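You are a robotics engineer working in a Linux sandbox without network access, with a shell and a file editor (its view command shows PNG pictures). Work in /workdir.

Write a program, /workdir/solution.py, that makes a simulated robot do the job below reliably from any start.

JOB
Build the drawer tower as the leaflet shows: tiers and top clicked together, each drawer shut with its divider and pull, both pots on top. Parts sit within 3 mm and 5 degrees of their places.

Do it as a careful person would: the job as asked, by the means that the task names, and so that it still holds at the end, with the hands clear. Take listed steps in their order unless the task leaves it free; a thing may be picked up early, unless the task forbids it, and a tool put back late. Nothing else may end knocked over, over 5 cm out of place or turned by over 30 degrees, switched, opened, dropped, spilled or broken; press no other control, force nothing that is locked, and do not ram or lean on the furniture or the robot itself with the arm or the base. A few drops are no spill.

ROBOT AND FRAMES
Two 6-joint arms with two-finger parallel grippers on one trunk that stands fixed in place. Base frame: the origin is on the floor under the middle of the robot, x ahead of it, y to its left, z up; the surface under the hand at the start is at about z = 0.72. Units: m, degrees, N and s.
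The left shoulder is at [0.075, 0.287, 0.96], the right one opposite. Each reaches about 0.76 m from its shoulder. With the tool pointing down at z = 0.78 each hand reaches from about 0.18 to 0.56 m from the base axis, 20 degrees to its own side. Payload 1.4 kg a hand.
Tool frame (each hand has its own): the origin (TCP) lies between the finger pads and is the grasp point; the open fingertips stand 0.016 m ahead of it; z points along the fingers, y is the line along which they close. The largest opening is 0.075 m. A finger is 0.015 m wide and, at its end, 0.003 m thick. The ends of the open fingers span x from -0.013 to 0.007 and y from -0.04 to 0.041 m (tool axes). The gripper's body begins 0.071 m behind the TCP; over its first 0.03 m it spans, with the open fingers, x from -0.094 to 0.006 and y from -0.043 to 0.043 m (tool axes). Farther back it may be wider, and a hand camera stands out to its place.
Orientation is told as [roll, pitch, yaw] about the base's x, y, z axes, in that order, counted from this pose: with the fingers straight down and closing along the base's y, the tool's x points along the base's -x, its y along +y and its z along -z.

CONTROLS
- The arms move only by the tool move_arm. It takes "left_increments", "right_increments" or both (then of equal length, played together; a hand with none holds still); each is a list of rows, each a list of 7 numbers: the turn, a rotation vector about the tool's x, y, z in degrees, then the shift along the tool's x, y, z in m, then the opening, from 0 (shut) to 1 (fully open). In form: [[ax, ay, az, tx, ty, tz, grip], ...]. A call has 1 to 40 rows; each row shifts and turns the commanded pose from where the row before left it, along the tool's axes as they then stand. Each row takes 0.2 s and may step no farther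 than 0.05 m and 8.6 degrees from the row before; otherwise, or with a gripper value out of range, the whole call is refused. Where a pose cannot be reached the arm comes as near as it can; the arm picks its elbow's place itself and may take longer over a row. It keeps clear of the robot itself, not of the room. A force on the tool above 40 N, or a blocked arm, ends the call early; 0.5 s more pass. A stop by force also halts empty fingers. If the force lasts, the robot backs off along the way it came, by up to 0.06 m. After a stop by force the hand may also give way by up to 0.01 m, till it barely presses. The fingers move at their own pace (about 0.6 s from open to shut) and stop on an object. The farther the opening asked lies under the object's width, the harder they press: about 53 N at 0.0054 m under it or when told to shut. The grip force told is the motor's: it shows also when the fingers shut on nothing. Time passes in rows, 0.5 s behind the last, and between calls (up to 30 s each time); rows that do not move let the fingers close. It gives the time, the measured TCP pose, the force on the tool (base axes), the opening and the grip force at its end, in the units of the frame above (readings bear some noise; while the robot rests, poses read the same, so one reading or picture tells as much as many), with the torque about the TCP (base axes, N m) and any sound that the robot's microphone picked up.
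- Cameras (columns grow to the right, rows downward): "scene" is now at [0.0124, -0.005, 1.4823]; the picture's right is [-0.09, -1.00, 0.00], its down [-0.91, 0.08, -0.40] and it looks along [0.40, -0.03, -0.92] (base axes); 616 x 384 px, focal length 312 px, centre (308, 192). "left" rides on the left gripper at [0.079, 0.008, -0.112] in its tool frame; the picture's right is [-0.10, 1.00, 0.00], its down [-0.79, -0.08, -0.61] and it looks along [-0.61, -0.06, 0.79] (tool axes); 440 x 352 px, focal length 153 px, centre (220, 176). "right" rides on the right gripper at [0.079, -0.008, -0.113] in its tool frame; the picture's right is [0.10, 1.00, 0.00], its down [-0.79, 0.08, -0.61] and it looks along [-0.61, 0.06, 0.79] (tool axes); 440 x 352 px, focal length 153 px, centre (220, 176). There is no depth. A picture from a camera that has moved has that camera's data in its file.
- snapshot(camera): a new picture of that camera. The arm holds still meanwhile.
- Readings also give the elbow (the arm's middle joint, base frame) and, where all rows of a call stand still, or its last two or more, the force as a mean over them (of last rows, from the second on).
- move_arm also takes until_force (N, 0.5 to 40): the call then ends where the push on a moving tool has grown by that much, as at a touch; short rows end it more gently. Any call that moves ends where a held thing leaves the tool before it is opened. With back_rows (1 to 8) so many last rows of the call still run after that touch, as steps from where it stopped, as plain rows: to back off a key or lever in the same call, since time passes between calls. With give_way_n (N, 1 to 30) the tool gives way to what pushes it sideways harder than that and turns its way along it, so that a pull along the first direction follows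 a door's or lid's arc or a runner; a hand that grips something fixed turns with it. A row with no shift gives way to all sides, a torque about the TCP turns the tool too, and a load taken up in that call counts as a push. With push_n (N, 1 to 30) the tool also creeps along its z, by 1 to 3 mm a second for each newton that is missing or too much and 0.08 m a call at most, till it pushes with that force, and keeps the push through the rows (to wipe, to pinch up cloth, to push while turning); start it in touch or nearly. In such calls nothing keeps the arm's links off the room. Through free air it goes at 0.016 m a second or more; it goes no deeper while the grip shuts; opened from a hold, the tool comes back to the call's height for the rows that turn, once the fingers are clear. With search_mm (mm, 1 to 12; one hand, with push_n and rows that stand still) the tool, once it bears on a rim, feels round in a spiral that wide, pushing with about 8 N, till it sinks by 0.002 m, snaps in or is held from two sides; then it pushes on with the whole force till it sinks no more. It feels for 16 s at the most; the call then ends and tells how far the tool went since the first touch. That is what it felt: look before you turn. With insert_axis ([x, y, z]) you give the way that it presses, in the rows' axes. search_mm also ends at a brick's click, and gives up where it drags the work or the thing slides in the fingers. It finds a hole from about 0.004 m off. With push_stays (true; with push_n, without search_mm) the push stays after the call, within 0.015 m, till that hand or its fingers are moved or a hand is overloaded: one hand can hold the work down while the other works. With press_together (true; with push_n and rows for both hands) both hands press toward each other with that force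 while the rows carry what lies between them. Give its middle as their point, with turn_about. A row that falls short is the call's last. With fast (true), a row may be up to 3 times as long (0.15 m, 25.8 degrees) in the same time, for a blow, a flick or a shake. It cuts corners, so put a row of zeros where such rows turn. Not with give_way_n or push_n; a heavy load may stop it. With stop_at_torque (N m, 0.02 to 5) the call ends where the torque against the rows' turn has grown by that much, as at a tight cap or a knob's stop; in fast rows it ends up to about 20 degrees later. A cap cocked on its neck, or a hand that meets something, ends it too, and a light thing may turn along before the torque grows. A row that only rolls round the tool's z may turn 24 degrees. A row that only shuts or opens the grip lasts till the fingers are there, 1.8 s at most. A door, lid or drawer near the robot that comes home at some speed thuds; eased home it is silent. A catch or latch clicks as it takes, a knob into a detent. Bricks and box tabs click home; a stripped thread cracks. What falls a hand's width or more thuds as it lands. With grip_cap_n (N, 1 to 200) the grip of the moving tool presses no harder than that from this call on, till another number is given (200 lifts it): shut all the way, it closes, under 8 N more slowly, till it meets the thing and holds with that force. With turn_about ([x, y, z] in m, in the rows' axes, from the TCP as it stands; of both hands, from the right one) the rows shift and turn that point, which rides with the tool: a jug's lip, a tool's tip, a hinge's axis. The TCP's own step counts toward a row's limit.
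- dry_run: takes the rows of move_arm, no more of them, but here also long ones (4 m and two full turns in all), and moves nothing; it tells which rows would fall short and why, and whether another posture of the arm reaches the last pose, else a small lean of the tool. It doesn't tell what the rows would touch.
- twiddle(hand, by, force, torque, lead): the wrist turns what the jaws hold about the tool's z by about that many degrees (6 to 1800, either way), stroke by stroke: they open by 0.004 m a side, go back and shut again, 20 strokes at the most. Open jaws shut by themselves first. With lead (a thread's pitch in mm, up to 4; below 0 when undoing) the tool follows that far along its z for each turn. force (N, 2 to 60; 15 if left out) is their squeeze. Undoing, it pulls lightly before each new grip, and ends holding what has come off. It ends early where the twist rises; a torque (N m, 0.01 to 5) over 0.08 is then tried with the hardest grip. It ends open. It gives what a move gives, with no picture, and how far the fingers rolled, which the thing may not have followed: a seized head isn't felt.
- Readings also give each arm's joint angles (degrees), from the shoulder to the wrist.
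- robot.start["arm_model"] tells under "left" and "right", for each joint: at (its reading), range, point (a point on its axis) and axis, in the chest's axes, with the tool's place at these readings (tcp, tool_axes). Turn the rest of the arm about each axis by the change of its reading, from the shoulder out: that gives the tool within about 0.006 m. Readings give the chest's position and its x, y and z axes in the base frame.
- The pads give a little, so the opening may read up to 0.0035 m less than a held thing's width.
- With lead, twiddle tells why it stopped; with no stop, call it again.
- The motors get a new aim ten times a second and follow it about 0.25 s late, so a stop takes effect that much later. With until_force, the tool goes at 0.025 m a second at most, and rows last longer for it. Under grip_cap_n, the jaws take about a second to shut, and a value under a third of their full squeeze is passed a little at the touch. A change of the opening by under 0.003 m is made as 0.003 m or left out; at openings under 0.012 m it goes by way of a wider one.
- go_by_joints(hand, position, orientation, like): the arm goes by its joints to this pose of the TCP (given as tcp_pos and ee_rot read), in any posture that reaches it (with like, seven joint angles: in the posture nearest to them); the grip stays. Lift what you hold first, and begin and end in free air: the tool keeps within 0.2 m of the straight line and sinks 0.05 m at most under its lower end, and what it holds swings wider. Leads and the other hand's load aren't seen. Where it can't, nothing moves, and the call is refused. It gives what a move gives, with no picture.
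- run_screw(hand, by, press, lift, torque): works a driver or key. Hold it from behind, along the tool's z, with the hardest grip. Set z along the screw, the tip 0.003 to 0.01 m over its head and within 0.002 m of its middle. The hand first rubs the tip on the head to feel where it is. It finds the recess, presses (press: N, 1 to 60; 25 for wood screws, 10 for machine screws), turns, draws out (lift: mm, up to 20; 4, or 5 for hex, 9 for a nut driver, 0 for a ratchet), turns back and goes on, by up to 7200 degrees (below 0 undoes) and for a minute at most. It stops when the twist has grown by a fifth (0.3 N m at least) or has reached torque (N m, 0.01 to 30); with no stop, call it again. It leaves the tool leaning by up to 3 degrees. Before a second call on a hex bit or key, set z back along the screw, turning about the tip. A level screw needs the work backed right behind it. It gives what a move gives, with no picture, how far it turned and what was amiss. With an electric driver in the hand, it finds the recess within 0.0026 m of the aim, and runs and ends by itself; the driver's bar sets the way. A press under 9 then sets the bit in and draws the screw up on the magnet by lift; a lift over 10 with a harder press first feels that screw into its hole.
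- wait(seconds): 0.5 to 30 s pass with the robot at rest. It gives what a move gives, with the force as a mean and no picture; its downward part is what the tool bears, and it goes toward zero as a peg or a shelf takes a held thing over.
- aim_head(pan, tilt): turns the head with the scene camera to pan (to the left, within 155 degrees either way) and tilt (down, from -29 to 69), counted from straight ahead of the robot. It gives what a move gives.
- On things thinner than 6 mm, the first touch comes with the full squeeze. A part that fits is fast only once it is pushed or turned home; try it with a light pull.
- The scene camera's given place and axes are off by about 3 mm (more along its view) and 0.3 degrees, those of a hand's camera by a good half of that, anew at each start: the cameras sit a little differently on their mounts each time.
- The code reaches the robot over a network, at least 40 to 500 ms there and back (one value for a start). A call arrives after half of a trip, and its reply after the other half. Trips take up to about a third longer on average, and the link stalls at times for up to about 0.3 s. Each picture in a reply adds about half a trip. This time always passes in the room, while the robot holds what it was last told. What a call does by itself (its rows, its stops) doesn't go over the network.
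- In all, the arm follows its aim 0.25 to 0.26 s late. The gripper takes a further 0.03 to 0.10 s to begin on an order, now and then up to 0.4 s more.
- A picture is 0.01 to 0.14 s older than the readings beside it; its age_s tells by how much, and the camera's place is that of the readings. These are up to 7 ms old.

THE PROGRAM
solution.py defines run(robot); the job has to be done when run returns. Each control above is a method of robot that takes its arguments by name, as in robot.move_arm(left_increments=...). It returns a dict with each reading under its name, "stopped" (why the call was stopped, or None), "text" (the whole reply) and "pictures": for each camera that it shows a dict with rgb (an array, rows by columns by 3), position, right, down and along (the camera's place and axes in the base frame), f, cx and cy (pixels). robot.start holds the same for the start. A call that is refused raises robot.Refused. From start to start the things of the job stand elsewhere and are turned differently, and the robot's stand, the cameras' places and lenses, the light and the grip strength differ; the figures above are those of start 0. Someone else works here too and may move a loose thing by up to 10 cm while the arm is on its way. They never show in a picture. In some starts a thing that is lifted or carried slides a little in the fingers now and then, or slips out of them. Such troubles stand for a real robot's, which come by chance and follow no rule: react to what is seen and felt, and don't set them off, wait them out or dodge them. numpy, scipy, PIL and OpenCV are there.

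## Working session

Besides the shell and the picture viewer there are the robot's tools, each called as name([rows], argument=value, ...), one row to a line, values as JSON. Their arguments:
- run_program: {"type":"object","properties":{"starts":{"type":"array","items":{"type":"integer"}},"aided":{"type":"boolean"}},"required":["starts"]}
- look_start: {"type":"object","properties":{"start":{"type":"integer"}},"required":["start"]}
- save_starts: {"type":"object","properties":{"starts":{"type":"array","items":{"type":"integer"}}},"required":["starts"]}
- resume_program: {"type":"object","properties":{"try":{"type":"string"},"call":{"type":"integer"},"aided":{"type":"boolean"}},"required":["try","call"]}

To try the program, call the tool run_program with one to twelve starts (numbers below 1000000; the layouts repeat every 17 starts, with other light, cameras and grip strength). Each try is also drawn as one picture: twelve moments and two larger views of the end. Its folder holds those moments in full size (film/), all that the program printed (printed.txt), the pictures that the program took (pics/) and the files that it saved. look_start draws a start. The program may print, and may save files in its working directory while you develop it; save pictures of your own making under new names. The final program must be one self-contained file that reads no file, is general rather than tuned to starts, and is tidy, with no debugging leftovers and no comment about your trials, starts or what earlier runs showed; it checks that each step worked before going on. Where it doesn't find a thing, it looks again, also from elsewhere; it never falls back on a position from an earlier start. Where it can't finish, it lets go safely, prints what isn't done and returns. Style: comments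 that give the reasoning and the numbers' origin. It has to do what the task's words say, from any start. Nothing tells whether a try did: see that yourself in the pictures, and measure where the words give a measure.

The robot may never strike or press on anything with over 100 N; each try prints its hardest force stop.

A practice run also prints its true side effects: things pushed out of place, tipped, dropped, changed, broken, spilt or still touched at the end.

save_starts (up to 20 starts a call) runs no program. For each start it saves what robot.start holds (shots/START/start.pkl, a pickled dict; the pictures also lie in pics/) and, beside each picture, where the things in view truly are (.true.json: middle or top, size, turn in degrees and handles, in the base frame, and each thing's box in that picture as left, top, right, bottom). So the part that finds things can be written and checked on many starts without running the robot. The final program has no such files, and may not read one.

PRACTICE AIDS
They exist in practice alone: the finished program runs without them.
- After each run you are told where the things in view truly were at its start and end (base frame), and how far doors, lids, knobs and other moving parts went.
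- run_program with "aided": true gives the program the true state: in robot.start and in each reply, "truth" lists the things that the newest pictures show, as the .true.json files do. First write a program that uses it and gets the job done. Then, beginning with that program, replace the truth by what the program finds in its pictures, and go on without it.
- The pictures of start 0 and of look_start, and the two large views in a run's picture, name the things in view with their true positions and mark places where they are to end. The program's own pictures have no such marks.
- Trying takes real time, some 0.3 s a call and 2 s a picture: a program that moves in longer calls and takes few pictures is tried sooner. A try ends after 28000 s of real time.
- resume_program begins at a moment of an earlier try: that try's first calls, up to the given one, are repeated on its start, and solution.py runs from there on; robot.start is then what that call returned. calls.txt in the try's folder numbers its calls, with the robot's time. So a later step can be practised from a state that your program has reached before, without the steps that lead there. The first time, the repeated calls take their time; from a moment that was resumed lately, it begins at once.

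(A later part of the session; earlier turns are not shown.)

View /workdir/v/a.png

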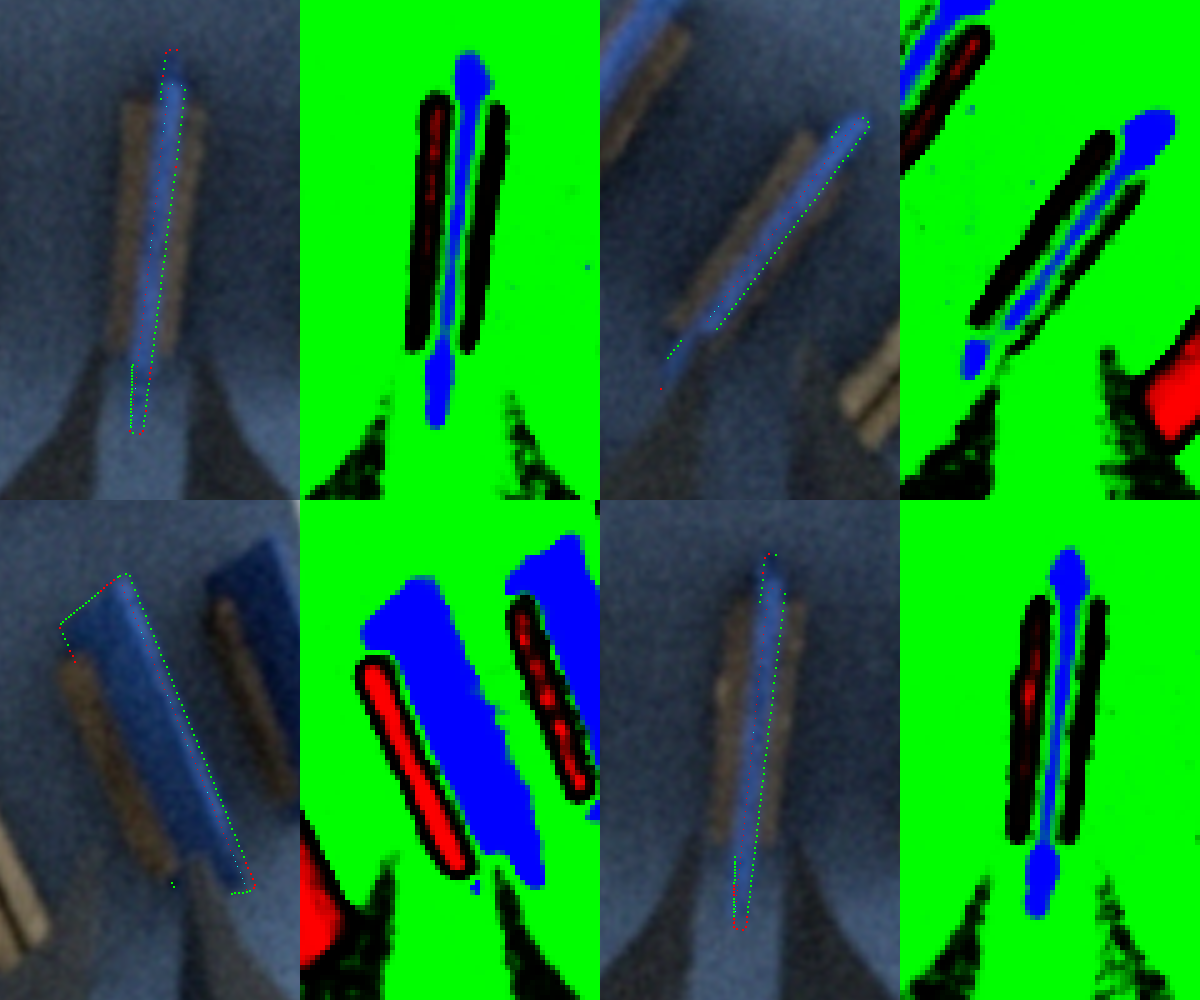

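```bash
cd /workdir && ls && wc -l src/*.py
```

```text
__pycache__
a1.py
a2.py
bel.py
build.py
c1.pkl
c1.py
c2.py
cl.py
core.py
core_old.py
dev.py
dv.py
dv_old.py
full.py
g1.pkl
g1.py
g2.py
g3.py
geo.py
kin.py
lay.py
lg.sh
ls.sh
mk.sh
pics
r1.py
r1_38_226.pkl
r1_38_228.pkl
r1_38_229.pkl
r1_38_230.pkl
r1_38_232.pkl
r1_38_233.pkl
r2.py
r3.py
r4.py
raw.py
rp.py
rt.py
runs
sc.py
shots
sm.sh
so.py
solution.py
src
start0
t1.py
t10.py
t11.py
t12.py
t2.py
t3.py
t4.py
t5.py
t6.py
t7.py
t8.py
t8_0.pkl
t8_1.pkl
t9.py
v
vw.py
x1.py
xl.py
  106 src/10_geometry.py
  136 src/20_shapes.py
  110 src/25_belief.py
  272 src/30_vision.py
  253 src/40_arm.py
  232 src/50_bench.py
  260 src/60_planner.py
  231 src/70_handling.py
  297 src/80_job.py
 1897 total
```

```bash
cd /workdir && cat src/00*.py src/10_geometry.py src/20_shapes.py
```

```text
import functools
import itertools
from collections import namedtuple
from types import SimpleNamespace

import cv2
import numpy as np
from scipy.linalg import block_diag
from scipy.spatial import ConvexHull
from scipy.spatial.transform import Rotation

MM = 1e-3
DEG = np.pi / 180


# ---------------------------------------------------------------------------------------------
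# Poses are 4 x 4 matrices. A small motion is (shift, turn) in base axes, about the pose's origin.
# ---------------------------------------------------------------------------------------------

def turn(vector):
    return cv2.Rodrigues(np.asarray(vector, float))[0]


def turn_of(matrix):
    return Rotation.from_matrix(matrix).as_rotvec()


def pose(position=(0, 0, 0), axes=None):
    T = np.eye(4)
    T[:3, 3] = position
    if axes is not None:
        T[:3, :3] = axes
    return T


def upright(x, y, z, yaw=0.0):
    return pose((x, y, z), turn((0, 0, yaw)))


def inverse(T):
    return pose(-T[:3, :3].T @ T[:3, 3], T[:3, :3].T)


def moved(T, motion):
    return pose(T[:3, 3] + motion[:3], turn(motion[3:]) @ T[:3, :3])


def lifted(T, height):
    return pose(T[:3, 3] + (0, 0, height), T[:3, :3])


def motion_to(goal, T):
    return np.r_[goal[:3, 3] - T[:3, 3], turn_of(goal[:3, :3] @ T[:3, :3].T)]


def distances(poses, T):
    return np.linalg.norm(poses[..., :3, 3] - T[:3, 3], axis=-1)


def carry(T, points):
    return points @ T[:3, :3].T + T[:3, 3]


def yaw_of(T):
    return np.arctan2(T[1, 0] - T[0, 1], T[0, 0] + T[1, 1])


def tilt_of(T):
    return np.arccos(np.clip(T[2, 2], -1, 1))


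def wrapped(angle):
    return (angle + np.pi) % (2 * np.pi) - np.pi


def unit(v):
    return v / np.maximum(np.linalg.norm(v, axis=-1, keepdims=True), 1e-12)


def squared_up(matrix):
    """The rotation nearest to a matrix of rounded readings."""
    U, _, V = np.linalg.svd(matrix)
    return U @ V


def skew(v):
    return np.array([[0, -v[2], v[1]], [v[2], 0, -v[0]], [-v[1], v[0], 0]])


def lever(offset):
    """Turns a small motion about one origin into the same motion about an origin that far away."""
    matrix = np.eye(6)
    matrix[:3, 3:] = -skew(offset)
    return matrix


def spread(mm, degrees):
    """Standard deviations along and about three axes."""
    return np.r_[np.ones(3) * mm * MM, np.ones(3) * degrees * DEG]


def turned_about(point, vector):
    R = turn(vector)
    return pose(point - R @ point, R)


# ---------------------------------------------------------------------------------------------
# Shapes, in mm. A part's origin is the middle of its underside, its front is -y. The sizes were
# measured on close-up pictures of the parts from several sides.
# ---------------------------------------------------------------------------------------------

def box(x0, x1, y0, y1, z0, z1):
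    return np.array(list(itertools.product((x0, x1), (y0, y1), (z0, z1))), float)


def both_sides(*boxes):
    return list(boxes) + [(-b[1], -b[0]) + b[2:] for b in boxes]


def square_frame(x, y, inner, outer, z0, z1):
    return [(x - outer, x - inner, y - outer, y + outer, z0, z1), (x + inner, x + outer, y - outer, y + outer, z0, z1),
            (x - inner, x + inner, y - outer, y - inner, z0, z1), (x - inner, x + inner, y + inner, y + outer, z0, z1)]


def circle(radius, z, count, x=0.0, y=0.0):
    angles = np.arange(count) * 2 * np.pi / count
    return np.c_[x + radius * np.cos(angles), y + radius * np.sin(angles), np.full(count, z)]


class Solid:
    """A union of convex lumps, each given by its corners: hides what is behind it, and collides."""

    def __init__(self, lumps):
        self.lumps = [np.asarray(lump, float) * MM for lump in lumps]
        faces = [np.unique(ConvexHull(lump).equations.round(7), axis=0) for lump in self.lumps]
        most = max(map(len, faces))
        self.planes = np.array([np.resize(f, (most, 4)) for f in faces])
        corners = np.vstack(self.lumps)
        self.low, self.high = corners.min(0), corners.max(0)
        self.middle = (self.low + self.high) / 2
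        self.radius = np.linalg.norm(corners - self.middle, axis=1).max()

    def distance(self, points):
        """How far each point lies outside (never more than the true distance)."""
        return (self.planes[..., :3] @ points.T + self.planes[..., 3:]).max(1).min(0)

    def hit(self, origin, rays):
        """For unit rays: how far the first face is (inf for a miss), and its normal."""
        normals = self.planes[..., :3]
        height = normals @ origin + self.planes[..., 3]
        slope = normals @ rays.T
        with np.errstate(divide='ignore', invalid='ignore'):
            depth = -height[..., None] / slope
        entering = np.where(slope < 0, depth, -np.inf)
        near = entering.max(1)
        near[(near > np.where(slope >= 0, depth, np.inf).min(1)) | (near < 0)] = np.inf
        lump, index = near.argmin(0), np.arange(len(rays))
        return near[lump, index], normals[lump, entering[lump, :, index].argmax(1)]

    def skin(self, spacing):
        """Points along the lumps' edges and across their faces."""
        points = []
        for lump in self.lumps:
            for face in ConvexHull(lump).simplices:
                for a, b in itertools.combinations(lump[face], 2):
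                    points.append(np.linspace(a, b, int(np.linalg.norm(b - a) / spacing) + 2))
        points = np.vstack(points)
        return points[np.unique((points / spacing * 1.5).round(), axis=0, return_index=True)[1]]


class Shape(Solid):
    """A solid with points along its outer edges, each with the normals of the two faces that meet
    there and the radius to which the edge is rounded. Turned by its period, it is the same again."""

    def __init__(self, boxes, spacing, rounding=0.0, rims=(), lumps=(), posts=(), period=360):
        super().__init__([box(*b[:6]) for b in boxes] + list(lumps))
        edges = []
        limits = np.array([b[:6] for b in boxes], float).reshape(-1, 3, 2)
        for b, axis, i, j in itertools.product(range(len(boxes)), range(3), (0, 1), (0, 1)):
            u, v = [k for k in range(3) if k != axis]
            first, second = np.eye(3)[u] * (2 * i - 1), np.eye(3)[v] * (2 * j - 1)
            low, high = limits[b, axis]
            count = max(1, int((high - low) / spacing))
            points = np.zeros((count, 3))
            points[:, axis] = low + (high - low) * (np.arange(count) + 0.5) / count
            points[:, u], points[:, v] = limits[b, u, i], limits[b, v, j]
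            # An edge of one box is an edge of the whole only where no other box adjoins it.
            for offset in (first - second, second - first, first + second):
                probe = (points + 0.05 * offset)[:, None]
                points = points[~((probe > limits[..., 0]) & (probe < limits[..., 1])).all(2).any(1)]
            radius = boxes[b][6] if len(boxes[b]) > 6 else rounding
            edges += [np.r_[p, first, second, radius] for p in points]
        for x, y, z, radius, outward, up in rims:
            for d in circle(1, 0, int(2 * np.pi * radius / spacing)):
                edges.append(np.r_[d * radius + (x, y, z), d * outward, 0, 0, up, rounding])
        # A cylinder's outline is that of a square post with its four edges rounded all the way.
        for radius, height in posts:
            for a, b, z in itertools.product((-1, 1), (-1, 1), np.arange(spacing, height - 1, spacing)):
                edges.append(np.r_[a * radius, b * radius, z, a, 0, 0, 0, b, 0, radius])
        edges = np.array(edges)
        self.points, self.rounding = edges[:, :3] * MM, edges[:, 9] * MM
        self.first, self.second = edges[:, 3:6], edges[:, 6:9]
        self.outline, self.period = self.skin(8 * MM), period * DEG


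TIER = Shape(both_sides((43, 52, -62, 62, 6.7, 44)) + [(-52, 52, -62, 62, 0, 6.7), (-43, 43, 57.5, 62, 6.7, 44)], 3, 0.3,
             lumps=[box(x - 2, x + 2, y - 2, y + 2, 44, 50) for x in (-47.5, 47.5) for y in (-45, 55)])
DRAWER = Shape(both_sides((39.4, 42.4, -59.4, 59.4, 4, 35), (11, 39.4, -59.4, -56.4, 4, 35),
                          (35.4, 39.4, 7, 10, 4, 32), (35.4, 39.4, 14, 17, 4, 32))
               + [(-42.4, 42.4, -59.4, 59.4, 0, 4), (-39.4, 39.4, 56.4, 59.4, 4, 35), (-11, 11, -59.4, -56.4, 4, 15.5)],
               3, 0.3)
TRAY = Shape(both_sides((49, 52, -62, 62, 9, 21)) + square_frame(20, -28, 20.6, 22.8, 9, 15)
             + [(-52, 52, -62, 62, 0, 9), (-49, 49, -62, -59, 9, 21), (-49, 49, 59, 62, 9, 21)], 3, 0.3,
             rims=[(-20, 28, 15, 22.7, -1, 1), (-20, 28, 15, 24.9, 1, 1)])
PULL = Shape([(-8, 8, -12, 2, 0, 18.5, 1.5), (-15, 15, 2, 5, 0, 19.5), (-10.5, 10.5, 5, 9, 0, 19.5),
              (-15, 15, 9, 12, 0, 19.5)], 1.3, 0.7)
DIVIDER = Shape([(-39, 39, -1.5, 1.5, 0, 30)], 1.5, 0.3, period=180)
POT = Shape(square_frame(0, 0, 17, 20, 3, 34) + [(-20, 20, -20, 20, 0, 3)], 2, 0.3, period=90)
CUP = Shape([], 2, 0.3, rims=[(0, 0, 60, 22, 1, 1), (0, 0, 60, 19, -1, 1), (0, 0, 0, 22, 1, -1)], posts=[(22, 60)],
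            lumps=[np.vstack([circle(22, 0, 16), circle(22, 60, 16)])], period=1)
HOLDER = Shape([(-30, 30, -7, -2, 0, 9), (-30, 30, 2, 7, 0, 9)], 3)


def finger_slice(z, back, thickness):
    return [(x, y, z) for x in (back, 7) for y in (0, thickness)]


# The gripper in its tool frame: a finger (its pad at y = 0) is a blade that widens and thickens
# toward its root. Behind the fingers come their slide, the motor, and the camera on its stalk.
FINGER_SLICES = [finger_slice(16, -8.5, 3), finger_slice(-12, -33, 8.5), finger_slice(-40, -60, 19),
                 finger_slice(-50, -94, 23), finger_slice(-71, -94, 23)]
FINGERS = {side: Solid([np.array(a + b) * (1, side, 1) for a, b in zip(FINGER_SLICES, FINGER_SLICES[1:])])
           for side in (-1, 1)}
PALM = Solid([box(-94, 7, -43, 43, -101, -63), box(-80, -8, -36, 36, -215, -101)])
STALK = Solid([box(64, 100, -24, 24, -135, -98), box(-8, 70, -12, 12, -150, -115)])
# The plate that carries both arms, in the base frame, and what the robot keeps off it (dry_run tells).
PLATE = Solid([box(-70, 160, -415, 415, 782, 850)])
KEPT_OFF = Solid([box(-95, 9, -62, 62, -130, -54), box(-40, 9, -48, 48, -54, 16), box(0, 92, -23, 23, -150, -108)]).skin(0.02)
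# Where the leaflet may be, counted from the middle of the board with x toward its far edge.
LEAFLET = Solid([[(x + lean, y, z) for x in (205, 400) for y in (-260, 260) for lean, z in ((0, 0), (70, 300))]])

cat: 'src/00*.py': No such file or directory
```

```bash
cd /workdir && cat src/25_belief.py src/30_vision.py
```

```text
# ---------------------------------------------------------------------------------------------
# The belief: a Kalman filter over the poses of all parts and the errors of arms and cameras.
# ---------------------------------------------------------------------------------------------

class Belief:
    """One vector with one covariance, so that a picture of one thing corrects all that is tied to it."""

    def __init__(self):
        self.values, self.covariance, self.frames = np.zeros(0), np.zeros((0, 0)), []

    def enrol(self, frame, deviations):
        slot = len(self.values) + np.arange(len(deviations))
        self.values = np.r_[self.values, np.zeros(len(slot))]
        self.covariance = block_diag(self.covariance, np.diag(deviations ** 2))
        self.frames.append(frame)
        return slot

    def set(self, values):
        self.values = values
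        for frame in sorted(self.frames, key=Frame.depth):
            frame.refresh()

    def snapshot(self):
        return self.values, self.covariance.copy(), [(frame.anchor, frame.carrier) for frame in self.frames]

    def restore(self, snapshot):
        values, covariance, anchors = snapshot
        self.covariance = covariance.copy()
        for frame, (anchor, carrier) in zip(self.frames, anchors):
            frame.anchor, frame.carrier = anchor, carrier
        self.set(values)

    def mix(self, slot, rows, noise):
        """The errors in a slot become these combinations of all errors, plus fresh noise."""
        self.covariance[slot] = rows @ self.covariance
        self.covariance[:, slot] = self.covariance @ rows.T
        self.covariance[slot, slot] += noise ** 2


class Frame:
    """An estimated pose that rides on a carrier (None for the base). Its errors are counted along
    and about its own axes; its jacobian tells how it moves with each value of the belief."""

    def __init__(self, belief, anchor, deviations, carrier=None):
        self.belief, self.anchor, self.carrier = belief, anchor, carrier
        self.slot = belief.enrol(self, deviations)

    def depth(self):
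        return self.carrier.depth() + 1 if self.carrier else 0

    def rides_on(self, other):
        return self.carrier is other or (self.carrier is not None and self.carrier.rides_on(other))

    def refresh(self):
        error = self.belief.values[self.slot]
        self.local = self.anchor @ pose(error[:3], turn(error[3:]))
        self.pose = self.carrier.pose @ self.local if self.carrier else self.local
        self.jacobian = self.share_of(self.carrier)
        self.jacobian[:3, self.slot[:3]] = self.jacobian[3:, self.slot[3:]] = self.pose[:3, :3]

    def share_of(self, other):
        if other is None:
            return np.zeros((6, len(self.belief.values)))
        return lever(self.pose[:3, 3] - other.pose[:3, 3]) @ other.jacobian

    def against(self, other):
        """The jacobian of this frame's motion as seen from the other."""
        return self.jacobian - self.share_of(other)

    def put(self, T, deviations, carrier=None, remembered=0.0):
        """Sets the frame at pose T on a carrier. Along the axes marked in remembered, T derives from
        the estimate so far and inherits its errors."""
        rows = np.kron(np.eye(2), T[:3, :3].T) @ self.against(carrier)
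        self.belief.mix(self.slot, rows * (np.ones(6) * remembered)[:, None], deviations)
        self.anchor, self.carrier = inverse(carrier.pose) @ T if carrier else T, carrier
        values = self.belief.values.copy()
        values[self.slot] = 0
        self.belief.set(values)

    def loosen(self, deviations):
        self.belief.covariance[self.slot, self.slot] += deviations ** 2

    def doubt(self, other):
        """The standard deviations of its motion as seen from the other frame, in base axes."""
        rows = self.against(other)
        return np.sqrt(np.einsum('ij,ij->i', rows @ self.belief.covariance, rows))


class Thing(Frame):
    """A part of the kit, or a fixed thing that is only in the way."""

    def __init__(self, belief, name, shape, colour):
        super().__init__(belief, np.eye(4), np.zeros(6))
        self.name, self.shape, self.colour = name, shape, colour
        self.found = self.examined = self.built = self.home = False

    @property
    def solid(self):
        return self.shape, self.pose, self.colour

    def body(self):
        """The part on which it rests in the end, if it has been built in; else itself."""
        return self.carrier.body() if isinstance(self.carrier, Thing) else self

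    def turn_nearest_to(self, T):
        """Of the poses that look the same, takes the one nearest to T."""
        angle = self.shape.period * np.round(yaw_of(inverse(self.pose) @ T) / self.shape.period)
        self.put(self.pose @ upright(0, 0, 0, angle), np.zeros(6), self.carrier, remembered=1)


# ---------------------------------------------------------------------------------------------
# Vision: the edges of the known shapes are laid over the edges in the pictures.
# ---------------------------------------------------------------------------------------------

# Each colour as (ln red/green, ln blue/green), which shading leaves alone.
COLOURS = {'board': (-0.21, 0.23), 'purple': (0.13, 0.51), 'pink': (0.51, 0.28), 'teal': (-0.75, -0.04),
           'yellow': (0.14, -1.02), 'blue': (-0.62, 0.56), 'orange': (0.66, -0.88), 'green': (-1.05, -0.96),
           'grey': (-0.02, 0.00), 'wood': (0.20, -0.38)}
EDGE_NOISE = 0.5  # px; several times the grain's effect, as neighbouring points share their errors
SHAPE_NOISE = spread(0.15, 0.1)  # no picture tells a pose better than the shapes are known
SIZE_NOISE = 0.6 * MM  # of a shape's apparent radius, which is all that tells its distance


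def sigmoid(x):
    return 1 / (1 + np.exp(-np.clip(x, -30, 30)))


def lookup(image, pixels, method=cv2.INTER_LINEAR):
    shape = pixels.shape[:-1]
    pixels = pixels.reshape(-1, shape[-1], 2).astype(np.float32)
    values = cv2.remap(image, pixels, None, method, borderMode=cv2.BORDER_REPLICATE)
    return values.reshape(shape + image.shape[2:])


def camera_pose(picture):
    return pose(picture['position'], squared_up(np.array([picture['right'], picture['down'], picture['along']]).T))


class View:
    """A picture, with the frame of its camera and the share of each colour in each pixel."""

    def __init__(self, picture, frame):
        self.rgb, self.frame = np.asarray(picture['rgb'], np.float32), frame
        self.f, self.centre = picture['f'], np.array([picture['cx'], picture['cy']]) - 0.5
        self.smooth = cv2.GaussianBlur(self.rgb, (0, 0), 0.7)
        self.slopes = [cv2.Sobel(self.smooth, -1, *order) / 8 for order in ((1, 0), (0, 1))]
        logs = np.log(self.smooth + 4)
        self.chroma = np.dstack([logs[..., 0] - logs[..., 1], logs[..., 2] - logs[..., 1]])

    def light_on(self, board_pixels):
        """The colour cast and the exposure, from pixels of which most show the board; None if too few do."""
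        columns, rows = board_pixels.astype(int).T
        casts, levels, cast = self.chroma[rows, columns] - COLOURS['board'], self.smooth[rows, columns, 1], 0
        for width in (0.22, 0.12, 0.08):
            near = np.linalg.norm(casts - cast, axis=1) < width
            if near.sum() < 25:
                return None
            cast = np.median(casts[near], 0).astype(np.float32)
        return cast, np.median(levels[near])

    def sort_colours(self, cast, level):
        chroma = self.chroma - cast
        # Gloss bleaches a colour, so it may lie anywhere on a stretch of its line from grey.
        odds = {}
        for name, colour in COLOURS.items():
            colour = np.float32(colour)
            least, most = (1, 1) if name in ('grey', 'wood') else (0.8, 1.2) if name == 'board' else (0.65, 2)
            along = np.clip(chroma @ colour / (colour @ colour), least, most)
            miss = ((chroma - along[..., None] * colour) ** 2).sum(2)
            odds[name] = 1 / (miss + 0.004) ** 3
        total = sum(odds.values())
        self.share = {name: value / total for name, value in odds.items()}
        self.share['grey'] *= sigmoid((self.smooth[..., 1] / level - 0.7) * 12)  # the gripper is grey too, but dark

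    @property
    def eye(self):
        return self.frame.pose[:3, 3]

    def local(self, points):
        return (points - self.eye) @ self.frame.pose[:3, :3]

    def project(self, points):
        local = self.local(points)
        return local[..., :2] / np.maximum(local[..., 2:], 1e-3) * self.f + self.centre

    def rays(self, pixels):
        return unit(np.c_[(pixels - self.centre) / self.f, np.ones(len(pixels))]) @ self.frame.pose[:3, :3].T

    def on_level(self, pixels, z):
        rays = self.rays(pixels)
        return self.eye + rays * (z - self.eye[2]) / np.minimum(rays[:, 2:], -1e-3)

    def pixel_size(self, point):
        return np.linalg.norm(point - self.eye) / self.f

    def inside(self, pixels, border=4):
        return ((pixels > border) & (pixels < np.array(self.rgb.shape[1::-1]) - 1 - border)).all(-1)

    def first_hits(self, pixels, solids):
        """Per pixel: the depth, the index among solids and the normal of the nearest surface."""
        rays = self.rays(pixels)
        depth, owner, normal = np.full(len(rays), np.inf), np.full(len(rays), -1), np.zeros((len(rays), 3))
        for index, (solid, T, _) in enumerate(solids):
            offset = carry(T, solid.middle) - self.eye
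            near = np.flatnonzero(offset @ offset - (rays @ offset).clip(0) ** 2 < solid.radius ** 2)
            if len(near):
                d, n = solid.hit(carry(inverse(T), self.eye), rays[near] @ T[:3, :3])
                closer = d < depth[near]
                near = near[closer]
                depth[near], owner[near], normal[near] = d[closer], index, n[closer] @ T[:3, :3].T
        return depth, owner, normal


class Edges:
    """The edge points that a view should show of a thing at pose T, among other solids."""

    def __init__(self, view, thing, T, others, most=None):
        self.view, self.thing, self.own = view, thing, view.share[thing.colour]
        shape = thing.shape
        chosen = slice(None, None, max(1, len(shape.points) // most) if most else 1)
        first, second, radius = shape.first[chosen], shape.second[chosen], shape.rounding[chosen, None]
        axis = shape.points[chosen] - radius * (first + second)
        sight = unit(carry(inverse(T), view.eye) - axis)
        a, b = (first * sight).sum(1, keepdims=True), (second * sight).sum(1, keepdims=True)
        # With one face turned away the edge is an outline, which touches the rounding at a tangent;
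        # with both in sight it is a crease, seen at the rounding's middle.
        outline = a * b < 0
        outward = unit(np.where(outline, np.abs(b) * first + np.abs(a) * second, first + second))
        self.points, self.tangents, self.outline = axis + radius * outward, np.cross(first, second), outline[:, 0]
        pixels, self.normals, stretch = self.drawn(T)
        side = ((view.project(carry(T, self.points + 1e-4 * outward)) - pixels) * self.normals).sum(1)
        self.tangents[side < 0] *= -1  # so that each normal in the picture points away from the thing
        self.normals[side < 0] *= -1
        local = view.local(carry(T, self.points))
        reach = np.linalg.norm(local, axis=1)
        keep = (np.maximum(a, b)[:, 0] > 0.02) & (self.outline | (radius[:, 0] < 1 * MM))
        keep &= view.inside(pixels) & (local[:, 2] > 0.02) & (stretch * reach / view.f > 0.3)
        self.select(keep)
        pixels, reach = pixels[keep], reach[keep]

        solids = [(shape, T, thing.colour)] + others
        probes = pixels[None] + np.array([-2.0, -0.8, 0.8, 2.0, 0.0])[:, None, None] * self.normals
        depth, owner, normal = view.first_hits(probes.reshape(-1, 2), solids)
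        depth, owner, normal = depth.reshape(5, -1), owner.reshape(5, -1), normal.reshape(5, -1, 3)
        same = np.array([colour == thing.colour for _, _, colour in solids] + [False])[owner]
        self.border = self.outline & same[1] & ~same[2] & ~same[3]
        self.alone = np.all([(owner[i] == owner[i + 1]) & (np.linalg.norm(normal[i] - normal[i + 1], axis=1) < 0.6)
                             for i in (0, 2)], 0)
        # What stands in front may lie a little elsewhere than believed, so keep off its borders.
        self.select((depth[4] > reach - 2.5 * MM) & ~((owner > 0) & (depth < reach - 3 * MM)).any(0))

    def __len__(self):
        return len(self.points)

    def select(self, keep):
        for name in ('points', 'tangents', 'normals', 'outline', 'border', 'alone'):
            if hasattr(self, name):
                setattr(self, name, getattr(self, name)[keep])

    def drawn(self, T):
        """Where the points fall in the picture, the edges' normals there, and px per m along them."""
        pixels = self.view.project(carry(T, self.points))
        along = self.view.project(carry(T, self.points + 1e-4 * self.tangents)) - pixels
        return pixels, unit(along)[:, ::-1] * (1, -1), np.linalg.norm(along, axis=1) / 1e-4

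    def scores(self, T, shifts):
        """How well the picture bears out pose T with each of many shifts, from 0 to about 1."""
        if len(self) < 4:
            return np.zeros(len(shifts))
        pixels = self.view.project(carry(T, self.points)[:, None] + shifts)
        normals = self.drawn(T)[1][:, None]
        slope = sum(lookup(s, pixels) * normals[..., k, None] for k, s in enumerate(self.view.slopes))
        strength = np.minimum(np.linalg.norm(slope, axis=2) / 8, 1)
        within = lookup(self.own, pixels - 1.5 * normals)
        contrast = (within - lookup(self.own, pixels + 1.5 * normals))[self.border].sum(0) / max(self.border.sum(), 10)
        return 0.6 * contrast + 0.5 * (strength * within).mean(0)

    def measure(self, reach):
        """Finds each point's edge within reach pixels, as the steepest step in colour."""
        pixels, self.normals, _ = self.drawn(self.thing.pose)
        offsets = np.arange(-reach - 0.75, reach + 0.76, 0.25)
        line = pixels[:, None] + offsets[:, None] * self.normals[:, None]
        along = (self.normals[:, ::-1] * (-1, 1))[:, None]
        profile = sum(lookup(self.view.rgb, line + k * along, cv2.INTER_CUBIC) for k in (-1, 0, 1)) / 3
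        steep = np.linalg.norm(profile[:, 4:] - profile[:, :-4], axis=2)
        offsets, line = offsets[3:-3], line[:, 3:-3]
        before, peak, after = steep[:, :-2], steep[:, 1:-1], steep[:, 2:]
        step = 1.5 * self.normals[:, None]
        within, without = lookup(self.own, line - step), lookup(self.own, line + step)
        fitting = np.where(self.border[:, None], within * (1.25 - without), np.maximum(within, without)) + 0.02
        merit = (peak > before) * (peak >= after) * np.minimum(peak, 30) * fitting
        merit *= np.exp(-1.2 * (offsets / reach) ** 2)
        best = np.arange(len(pixels)), merit.argmax(1)
        a, b, c = before[best], peak[best], after[best]
        offset = offsets[best[1]] + 0.125 * (a - c) / np.minimum(a - 2 * b + c, -1e-6)
        self.found = pixels + offset[:, None] * self.normals
        self.weights = (merit[best] > 0) * np.clip((b - 5) / 15, 0, 1) * np.minimum(2 * fitting[best], 1)
        # A thin wall's edges could be taken for each other, so wide searches use the borders alone.
        self.weights *= np.where(self.border, 1, 0.4 if reach < 2 else 0.03) * np.where(self.alone, 1, 0.4)

    def misses(self):
        """The points' misses in px, and their change with a motion of the thing against the camera."""
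        view, T = self.view, self.thing.pose
        world = carry(T, self.points)
        local = view.local(world)
        pull = np.c_[self.normals, -(self.normals * local[:, :2]).sum(1) / local[:, 2]] * view.f / local[:, 2:]
        pull = pull @ view.frame.pose[:3, :3].T
        return ((view.project(world) - self.found) * self.normals).sum(1), np.c_[pull, np.cross(world - T[:3, 3], pull)]

    def hits(self):
        return (np.abs(self.misses()[0]) < 0.9) & (self.weights > 0.04)

    def support(self):
        """The share of the border points that lie on an edge of the right colour."""
        return self.hits()[self.border].sum() / max(self.border.sum(), 1)

    def evidence(self):
        """For comparing poses: points on an edge count for a pose, the others against it."""
        return (self.hits() * (1.5 - np.abs(self.misses()[0])) - 0.5).sum()


def search(view, things, others, pivot, radius, turns):
    """Tries the things together at a grid of shifts in the pivot's xy plane and at turns about its z.
    Returns (score, transform) of the best shift for each turn, the best first."""
    pitch = 1.5 * view.pixel_size(pivot[:3, 3])
    axis = np.arange(-int(radius / pitch), int(radius / pitch) + 1) * pitch
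    shifts = np.array([(x, y, 0) for x in axis for y in axis if np.hypot(x, y) <= radius]) @ pivot[:3, :3].T
    results, drawn_at = [], np.inf
    for angle in turns:
        spin = turned_about(pivot[:3, 3], angle * pivot[:3, 2])
        poses = [spin @ thing.pose for thing in things]
        if abs(angle - drawn_at) > 9 * DEG:
            solids = [(thing.shape, T, thing.colour) for thing, T in zip(things, poses)]
            sets = [Edges(view, thing, poses[i], solids[:i] + solids[i + 1:] + others, 300)
                    for i, thing in enumerate(things)]
            drawn_at = angle
        scores = sum(edges.scores(T, shifts) * len(edges) for edges, T in zip(sets, poses))
        scores = scores / max(1, sum(map(len, sets)))
        results.append((scores.max(), pose(shifts[scores.argmax()]) @ spin))
    return sorted(results, key=lambda result: -result[0])


def fit(view, things, solids_besides, guesses=None, reaches=(3, 2, 1.5, 1)):
    """Updates the belief so that the things' drawn edges lie on the seen ones. A guess is a transform
    that a search found for a thing; it only sets where the fit starts. Returns each thing's Edges."""
    belief = view.frame.belief
    prior, covariance = belief.values, belief.covariance

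    def update(terms):
        H, g = np.zeros_like(covariance), np.zeros_like(prior)
        for thing, stiffness, slope in terms:
            rows = thing.against(view.frame)
            H += rows.T @ stiffness @ rows
            g += rows.T @ slope
        system = np.eye(len(prior)) + covariance @ H
        belief.set(prior + np.linalg.solve(system, covariance @ (H @ (belief.values - prior) - g)))
        return system

    if guesses:
        stiffness = np.diag(spread(1, 1) ** -2)
        update([(thing, stiffness, -stiffness @ motion_to(guess @ thing.pose, thing.pose))
                for thing, guess in guesses.items()])
    for stage, reach in enumerate(reaches):
        if stage in (0, len(reaches) - 2):
            sets = [Edges(view, thing, thing.pose, solids_besides([thing])) for thing in things]
            sets = [edges for edges in sets if len(edges)]
        for edges in sets:
            edges.measure(reach)
        for softness in (0.6, 0.3, 0.25):
            terms = []
            for edges in sets:
                miss, rows = edges.misses()
                weighted = rows.T * edges.weights / (1 + (miss / (softness * reach)) ** 2) / EDGE_NOISE ** 2
                depth = np.r_[edges.thing.pose[:3, 3] - view.eye, 0, 0, 0] * SIZE_NOISE / edges.thing.shape.radius
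                damping = np.linalg.inv(np.eye(6) + weighted @ rows @ (np.diag(SHAPE_NOISE ** 2) + np.outer(depth, depth)))
                terms.append((edges.thing, damping @ weighted @ rows, damping @ weighted @ miss))
            system = update(terms)
    posterior = np.linalg.solve(system, covariance)
    belief.covariance = (posterior + posterior.T) / 2
    return {edges.thing: edges for edges in sets}
```

```bash
cd /workdir && cat src/40_arm.py
```

```text
# ---------------------------------------------------------------------------------------------
# The arms. "Angles" are those of the links, which differ from what the motors read.
# ---------------------------------------------------------------------------------------------

JOINTS = [0, 1, 3, 4, 5, 6]  # of the seven readings, the third belongs to no joint
FINGERS_DOWN = np.diag([-1.0, 1.0, -1.0])
FULL_OPENING = 0.075
# Measured in free air: how far friction keeps each motor behind its aim, the play between motor and
# link to either side (only the unloaded first joint shows it), the trunk's lean, and how far each
# joint gives per metre that the gripper's weight has of leverage on it.
LAG = np.array([0.16, 0.33, 0.25, 0.2, 0.22, 0.25]) * DEG
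PLAY = np.array([0.13, 0, 0, 0, 0, 0]) * DEG
LEAN = np.array([0, -1.1 * DEG, 0])
SAG = np.array([0, 0.7, 1.5, 5, 10, 10]) * DEG
STIFFNESS = np.array([75, 75, 75, 11.5, 11.5, 11.5])  # N m a radian, from pressing on the board
GRIPPER_WEIGHT_AT = np.array([-0.03, 0, -0.11])
UNEXPLAINED = np.array([0.07, 0.04, 0.06, 0.1, 0.1, 0.15]) * DEG  # what that model leaves, anew after a move


class Chain:
    """The arm's kinematics, for many sets of angles at once."""

    def __init__(self, start, side):
        model = start['arm_model'][side]
        chest = pose(start['chest position'], np.array(start['chest axes']).T)
        self.zero, self.limits = np.radians(model['at'])[JOINTS], np.radians(model['range'])[JOINTS]
        self.points = carry(chest, np.array(model['point'])[JOINTS])
        self.axes = unit(np.array(model['axis'])[JOINTS] @ chest[:3, :3].T)
        self.tool = chest @ pose(model['tcp'], squared_up(np.array(model['tool_axes']).T))
        self.twists = np.array([np.r_[np.c_[skew(axis), np.cross(point, axis)], [np.zeros(4)]]
                                for axis, point in zip(self.axes, self.points)])

    def forward(self, angles):
        """The tool's poses, and their motion with each joint."""
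        change = (angles - self.zero)[..., None, None]
        steps = np.eye(4) + np.sin(change) * self.twists + (1 - np.cos(change)) * (self.twists @ self.twists)
        for joint in range(1, 6):
            steps[..., joint, :, :] = steps[..., joint - 1, :, :] @ steps[..., joint, :, :]
        T = steps[..., 5, :, :] @ self.tool
        axes = (steps[..., :3, :3] @ self.axes[:, :, None])[..., 0]
        points = (steps[..., :3, :3] @ self.points[:, :, None])[..., 0] + steps[..., :3, 3]
        return T, np.concatenate([np.cross(axes, T[..., None, :3, 3] - points), axes], -1).swapaxes(-1, -2)

    def usual_angles(self, goals):
        """A start for solve: elbow up, the wrist straight, turned and rolled toward the goals."""
        wrist = goals[:, :3, 3] - 0.15 * goals[:, :3, 2] - self.points[0]
        home = self.tool[:3, 3] - self.points[0]
        angles = np.tile(np.radians([0, 30, 85, 60, 90, 0]), (len(goals), 1))
        angles[:, 0] = self.zero[0] + self.axes[0, 2] * (np.arctan2(wrist[:, 1], wrist[:, 0]) - np.arctan2(*home[1::-1]))
        T, jacobian = self.forward(angles)
        left = T[:, :3, :3].swapaxes(1, 2) @ goals[:, :3, :3]
        sense = (jacobian[:, 3:, 5] * T[:, :3, 2]).sum(1)
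        angles[:, 5] = sense * np.arctan2(left[:, 1, 0] - left[:, 0, 1], left[:, 0, 0] + left[:, 1, 1])
        return angles

    def solve(self, goals, near=None):
        """The angles for each goal, and whether they meet it."""
        angles = self.usual_angles(goals) if near is None else np.ones((len(goals), 1)) * near
        unsolved = np.arange(len(goals))
        for _ in range(16):
            T, jacobian = self.forward(angles[unsolved])
            miss = np.c_[goals[unsolved, :3, 3] - T[:, :3, 3], turn_of(goals[unsolved, :3, :3] @ T[:, :3, :3].swapaxes(1, 2))]
            across = jacobian.swapaxes(1, 2)
            step = np.linalg.solve(across @ jacobian + 1e-5 * np.eye(6), across @ miss[..., None])[..., 0]
            angles[unsolved] += step / np.maximum(np.abs(step).max(1, keepdims=True) / 0.5, 1)
            unsolved = unsolved[np.abs(miss).max(1) > 3e-5]
            if not len(unsolved):
                break
        angles[:, 5] = wrapped(angles[:, 5])
        return angles, ~np.isin(np.arange(len(goals)), unsolved)


class Hand(Frame):
    """Where the tool truly is. Its values: each joint's offset, sag and passing error, and the shift and
    turn of the arm's foot. The deviations are those that pictures of the parts showed between arms."""

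    def __init__(self, belief, chain, motors):
        deviations = np.r_[np.array([0.3, 1, 1, 3, 3, 3]) * DEG, np.array([0, 1.5, 2.5, 2, 3, 3]) * DEG, UNEXPLAINED,
                           spread((8, 5, 4), (0.4, 0.3, 0.3))]
        super().__init__(belief, np.eye(4), deviations)
        self.chain, self.motors, self.play, self.caution = chain, motors, np.zeros(6), 3 * MM

    def leverage(self, angles):
        T, jacobian = self.chain.forward(angles)
        arm = (T[..., :3, :3] @ GRIPPER_WEIGHT_AT)[..., None]
        return jacobian[..., 4, :] * arm[..., 0, :] - jacobian[..., 3, :] * arm[..., 1, :] - jacobian[..., 2, :]

    def misreading(self, angles):
        """By how much the links' angles exceed the motors', play aside."""
        offset, sag, passing, _ = self.belief.values[self.slot].reshape(4, 6)
        return offset + passing + (SAG + sag) * self.leverage(angles)

    def refresh(self):
        error, foot = self.belief.values[self.slot[18:]], self.chain.points[0]
        self.foot = pose(error[:3]) @ turned_about(foot, LEAN + error[3:])
        self.angles = self.motors + self.play + self.misreading(self.motors)
        T, jacobian = self.chain.forward(self.angles)
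        self.pose = self.foot @ T
        self.jacobian = self.share_of(None)
        self.jacobian[:, self.slot] = np.c_[jacobian, jacobian * self.leverage(self.motors), jacobian, lever(T[:3, 3] - foot)]

    def advance(self, track):
        """Takes note of the motors' angles in the order in which they were passed."""
        travel = 0.0
        for motors in track:
            self.play = np.clip(self.play - (motors - self.motors), -PLAY, PLAY)
            travel += np.abs(motors - self.motors).max()
            self.motors = motors
        kept, slot = np.exp(-travel / (8 * DEG)), self.slot[12:18]
        self.belief.mix(slot, kept * np.eye(len(self.belief.values))[slot], np.sqrt(1 - kept ** 2) * UNEXPLAINED)
        values = self.belief.values.copy()
        values[slot] *= kept
        self.belief.set(values)

    def poses(self, angles):
        return self.foot @ self.chain.forward(angles)[0]

    def solve(self, goals, near=None):
        """The angles for each goal, and their margins."""
        angles, met = self.chain.solve(inverse(self.foot) @ np.asarray(goals), near)
        return angles, np.where(met, self.margins(angles), -1)

    def margins(self, angles):
        """How far the motors stay inside their ranges; -1 where the robot would stop short of its plate."""
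        motors, limits = angles - self.misreading(angles), self.chain.limits
        margins = np.minimum(motors - limits[:, 0], limits[:, 1] - motors).min(1)
        tools = self.chain.forward(motors)[0]
        near = np.flatnonzero((margins > 0) & (tools[:, 0, 3] < 0.3))
        points = KEPT_OFF @ tools[near, :3, :3].swapaxes(1, 2) + tools[near, None, :3, 3]
        margins[near[((points > PLATE.low - self.caution) & (points < PLATE.high + self.caution)).all(2).any(1)]] = -1
        return margins


class Arm:
    """Moves one arm through given link angles, making up for friction and play."""

    def __init__(self, robot, belief, side):
        self.robot, self.side, self.reply = robot, side, robot.start
        self.chain = Chain(robot.start, side)
        self.hand = Hand(belief, self.chain, self.read_motors())
        self.mount = inverse(self.read_pose()) @ camera_pose(robot.start['pictures'][side])
        self.camera = Frame(belief, self.mount, spread((1.7, 1.7, 2.2), 0.2), self.hand)
        self.held, self.opening = None, FULL_OPENING
        # The aim is what the motors were last told, heading the way each last went (-1 to 1), and
        # droop what lies between aim and motors besides friction, as from a load.
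        self.aim, self.heading, self.droop = self.hand.motors, np.zeros(6), np.zeros(6)
        self.in_step, self.snaps = True, 0

    def reading(self, name):
        return self.reply[self.side + '_' + name]

    def read_pose(self):
        R = Rotation.from_euler('xyz', self.reading('ee_rot'), degrees=True).as_matrix()
        return pose(self.reading('tcp_pos'), R @ FINGERS_DOWN)

    def read_motors(self):
        """The pose reads finer than the joint angles do, so these are worked out from it."""
        return self.chain.solve(self.read_pose()[None], np.radians(self.reading('joint angles'))[JOINTS])[0][0]

    def note(self, reply, track=()):
        self.reply = reply
        self.snaps += 'snap' in str(reply.get('heard'))
        self.hand.advance([*track, self.read_motors()])

    def solids(self):
        T, half = self.hand.pose, self.reading('gripper_width') / 2
        return [(PALM, T, None), (STALK, T, None)] + [(FINGERS[s], T @ pose((0, s * half, 0)), None) for s in (-1, 1)]

    def picture(self):
        picture = self.robot.snapshot(camera=self.side)['pictures'][self.side]
        tool = camera_pose(picture) @ inverse(self.mount)
        self.hand.advance(self.chain.solve(tool[None], self.hand.motors)[0])
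        return picture

    def aims_for(self, path, pace, extra):
        """The motors' aims for a path, cut into rows; also the heading at its end."""
        angles, heading, aims = self.hand.angles, self.heading, [self.aim]
        for target, more in zip(path, extra):
            heading = np.clip(heading + (target - angles) / (0.04 * DEG), -1, 1)
            aim = target - self.hand.misreading(target) + (PLAY + LAG) * heading + self.droop + more
            speeds = np.einsum('kij,j->ki', self.chain.forward(np.linspace(aims[-1], aim, 12))[1], aim - aims[-1])
            shift, turning = np.linalg.norm(speeds.reshape(-1, 2, 3), axis=2).max(0)
            count = int(max(shift / pace, max(turning, np.abs(aim - aims[-1]).max()) / (7.5 * DEG))) + 1
            aims += list(np.linspace(aims[-1], aim, count + 1)[1:])
            angles = target
        return aims[1:], heading

    def increments(self, aims):
        poses = self.chain.forward(np.array([self.aim, *aims]))[0]
        steps = [inverse(a) @ b for a, b in zip(poses, poses[1:])]
        return [np.r_[np.degrees(turn_of(T[:3, :3])), T[:3, 3], self.opening / FULL_OPENING].tolist() for T in steps]

    def follow(self, path, pace=0.04, free=True, extra=None, **options):
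        """Goes through a list of angles, pace metres a row at most. Tells whether all rows ran."""
        aims, heading = self.aims_for(path, pace, np.zeros((len(path), 6)) if extra is None else extra)
        for first in range(0, len(aims), 40):
            part = slice(first, first + 40)
            reply = self.robot.move_arm(**{self.side + '_increments': self.increments(aims[part])}, **options)
            if reply['stopped'] or 'out of reach' in reply['text']:
                self.hand.caution += 3 * MM * ("robot's body" in reply['text'])
                self.note(reply)
                self.lose_step()
                return False
            self.note(reply, aims[part][:-2] if free else ())
            self.aim = aims[part][-1]
        self.heading = heading
        if free:
            behind = self.aim - self.hand.motors - LAG * heading - self.droop
            if np.abs(behind).max() > 3 * DEG:  # five times what friction and loads explain
                self.lose_step()
                return False
            self.droop += 0.5 * behind
        return True

    def give(self, angles, force, point):
        """How far the joints give when the tool presses down with a force at a point. Aiming that much
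        beyond the contact presses straight, where aiming lower would bend the soft wrist aside."""
        T, jacobian = self.chain.forward(angles)
        push = np.array([0, 0, -force])
        return jacobian.T @ np.r_[push, np.cross(point - (self.hand.foot @ T)[:3, 3], push)] / STIFFNESS

    def lose_step(self):
        """After a stop the commanded pose is known only roughly: about where the arm is."""
        self.aim, self.heading, self.droop, self.in_step = self.hand.motors, np.zeros(6), np.zeros(6), False

    def regain_step(self):
        """In free air: go_by_joints takes an absolute pose, which makes the commanded one known again."""
        if not self.in_step:
            self.aim = self.hand.motors
            T = self.chain.forward(self.aim)[0]
            angles = Rotation.from_matrix(T[:3, :3] @ FINGERS_DOWN).as_euler('xyz', degrees=True)
            self.note(self.robot.go_by_joints(hand=self.side, position=T[:3, 3].tolist(), orientation=angles.tolist(),
                                              like=self.reading('joint angles')))
            self.heading, self.droop, self.in_step = np.zeros(6), np.zeros(6), True

    def line(self, *goals, spacing=0.01):
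        """The angles for straight lines through these tool poses; None if out of reach."""
        poses = [self.hand.pose]
        for goal in goals:
            start = poses[-1]
            motion = motion_to(goal, start)
            count = int(max(np.linalg.norm(motion[:3]) / spacing, np.linalg.norm(motion[3:]) / (4 * DEG))) + 1
            poses += [moved(start, motion * (i + 1) / count) for i in range(count)]
        angles, margin = self.hand.solve(poses[1:], self.hand.angles)
        return list(angles) if margin.min() > 0 else None

    def grip(self, opening, **options):
        self.opening = opening
        rows = [[0, 0, 0, 0, 0, 0, opening / FULL_OPENING]]
        self.note(self.robot.move_arm(**{self.side + '_increments': rows}, **options))
        return self.reading('gripper_width')
```

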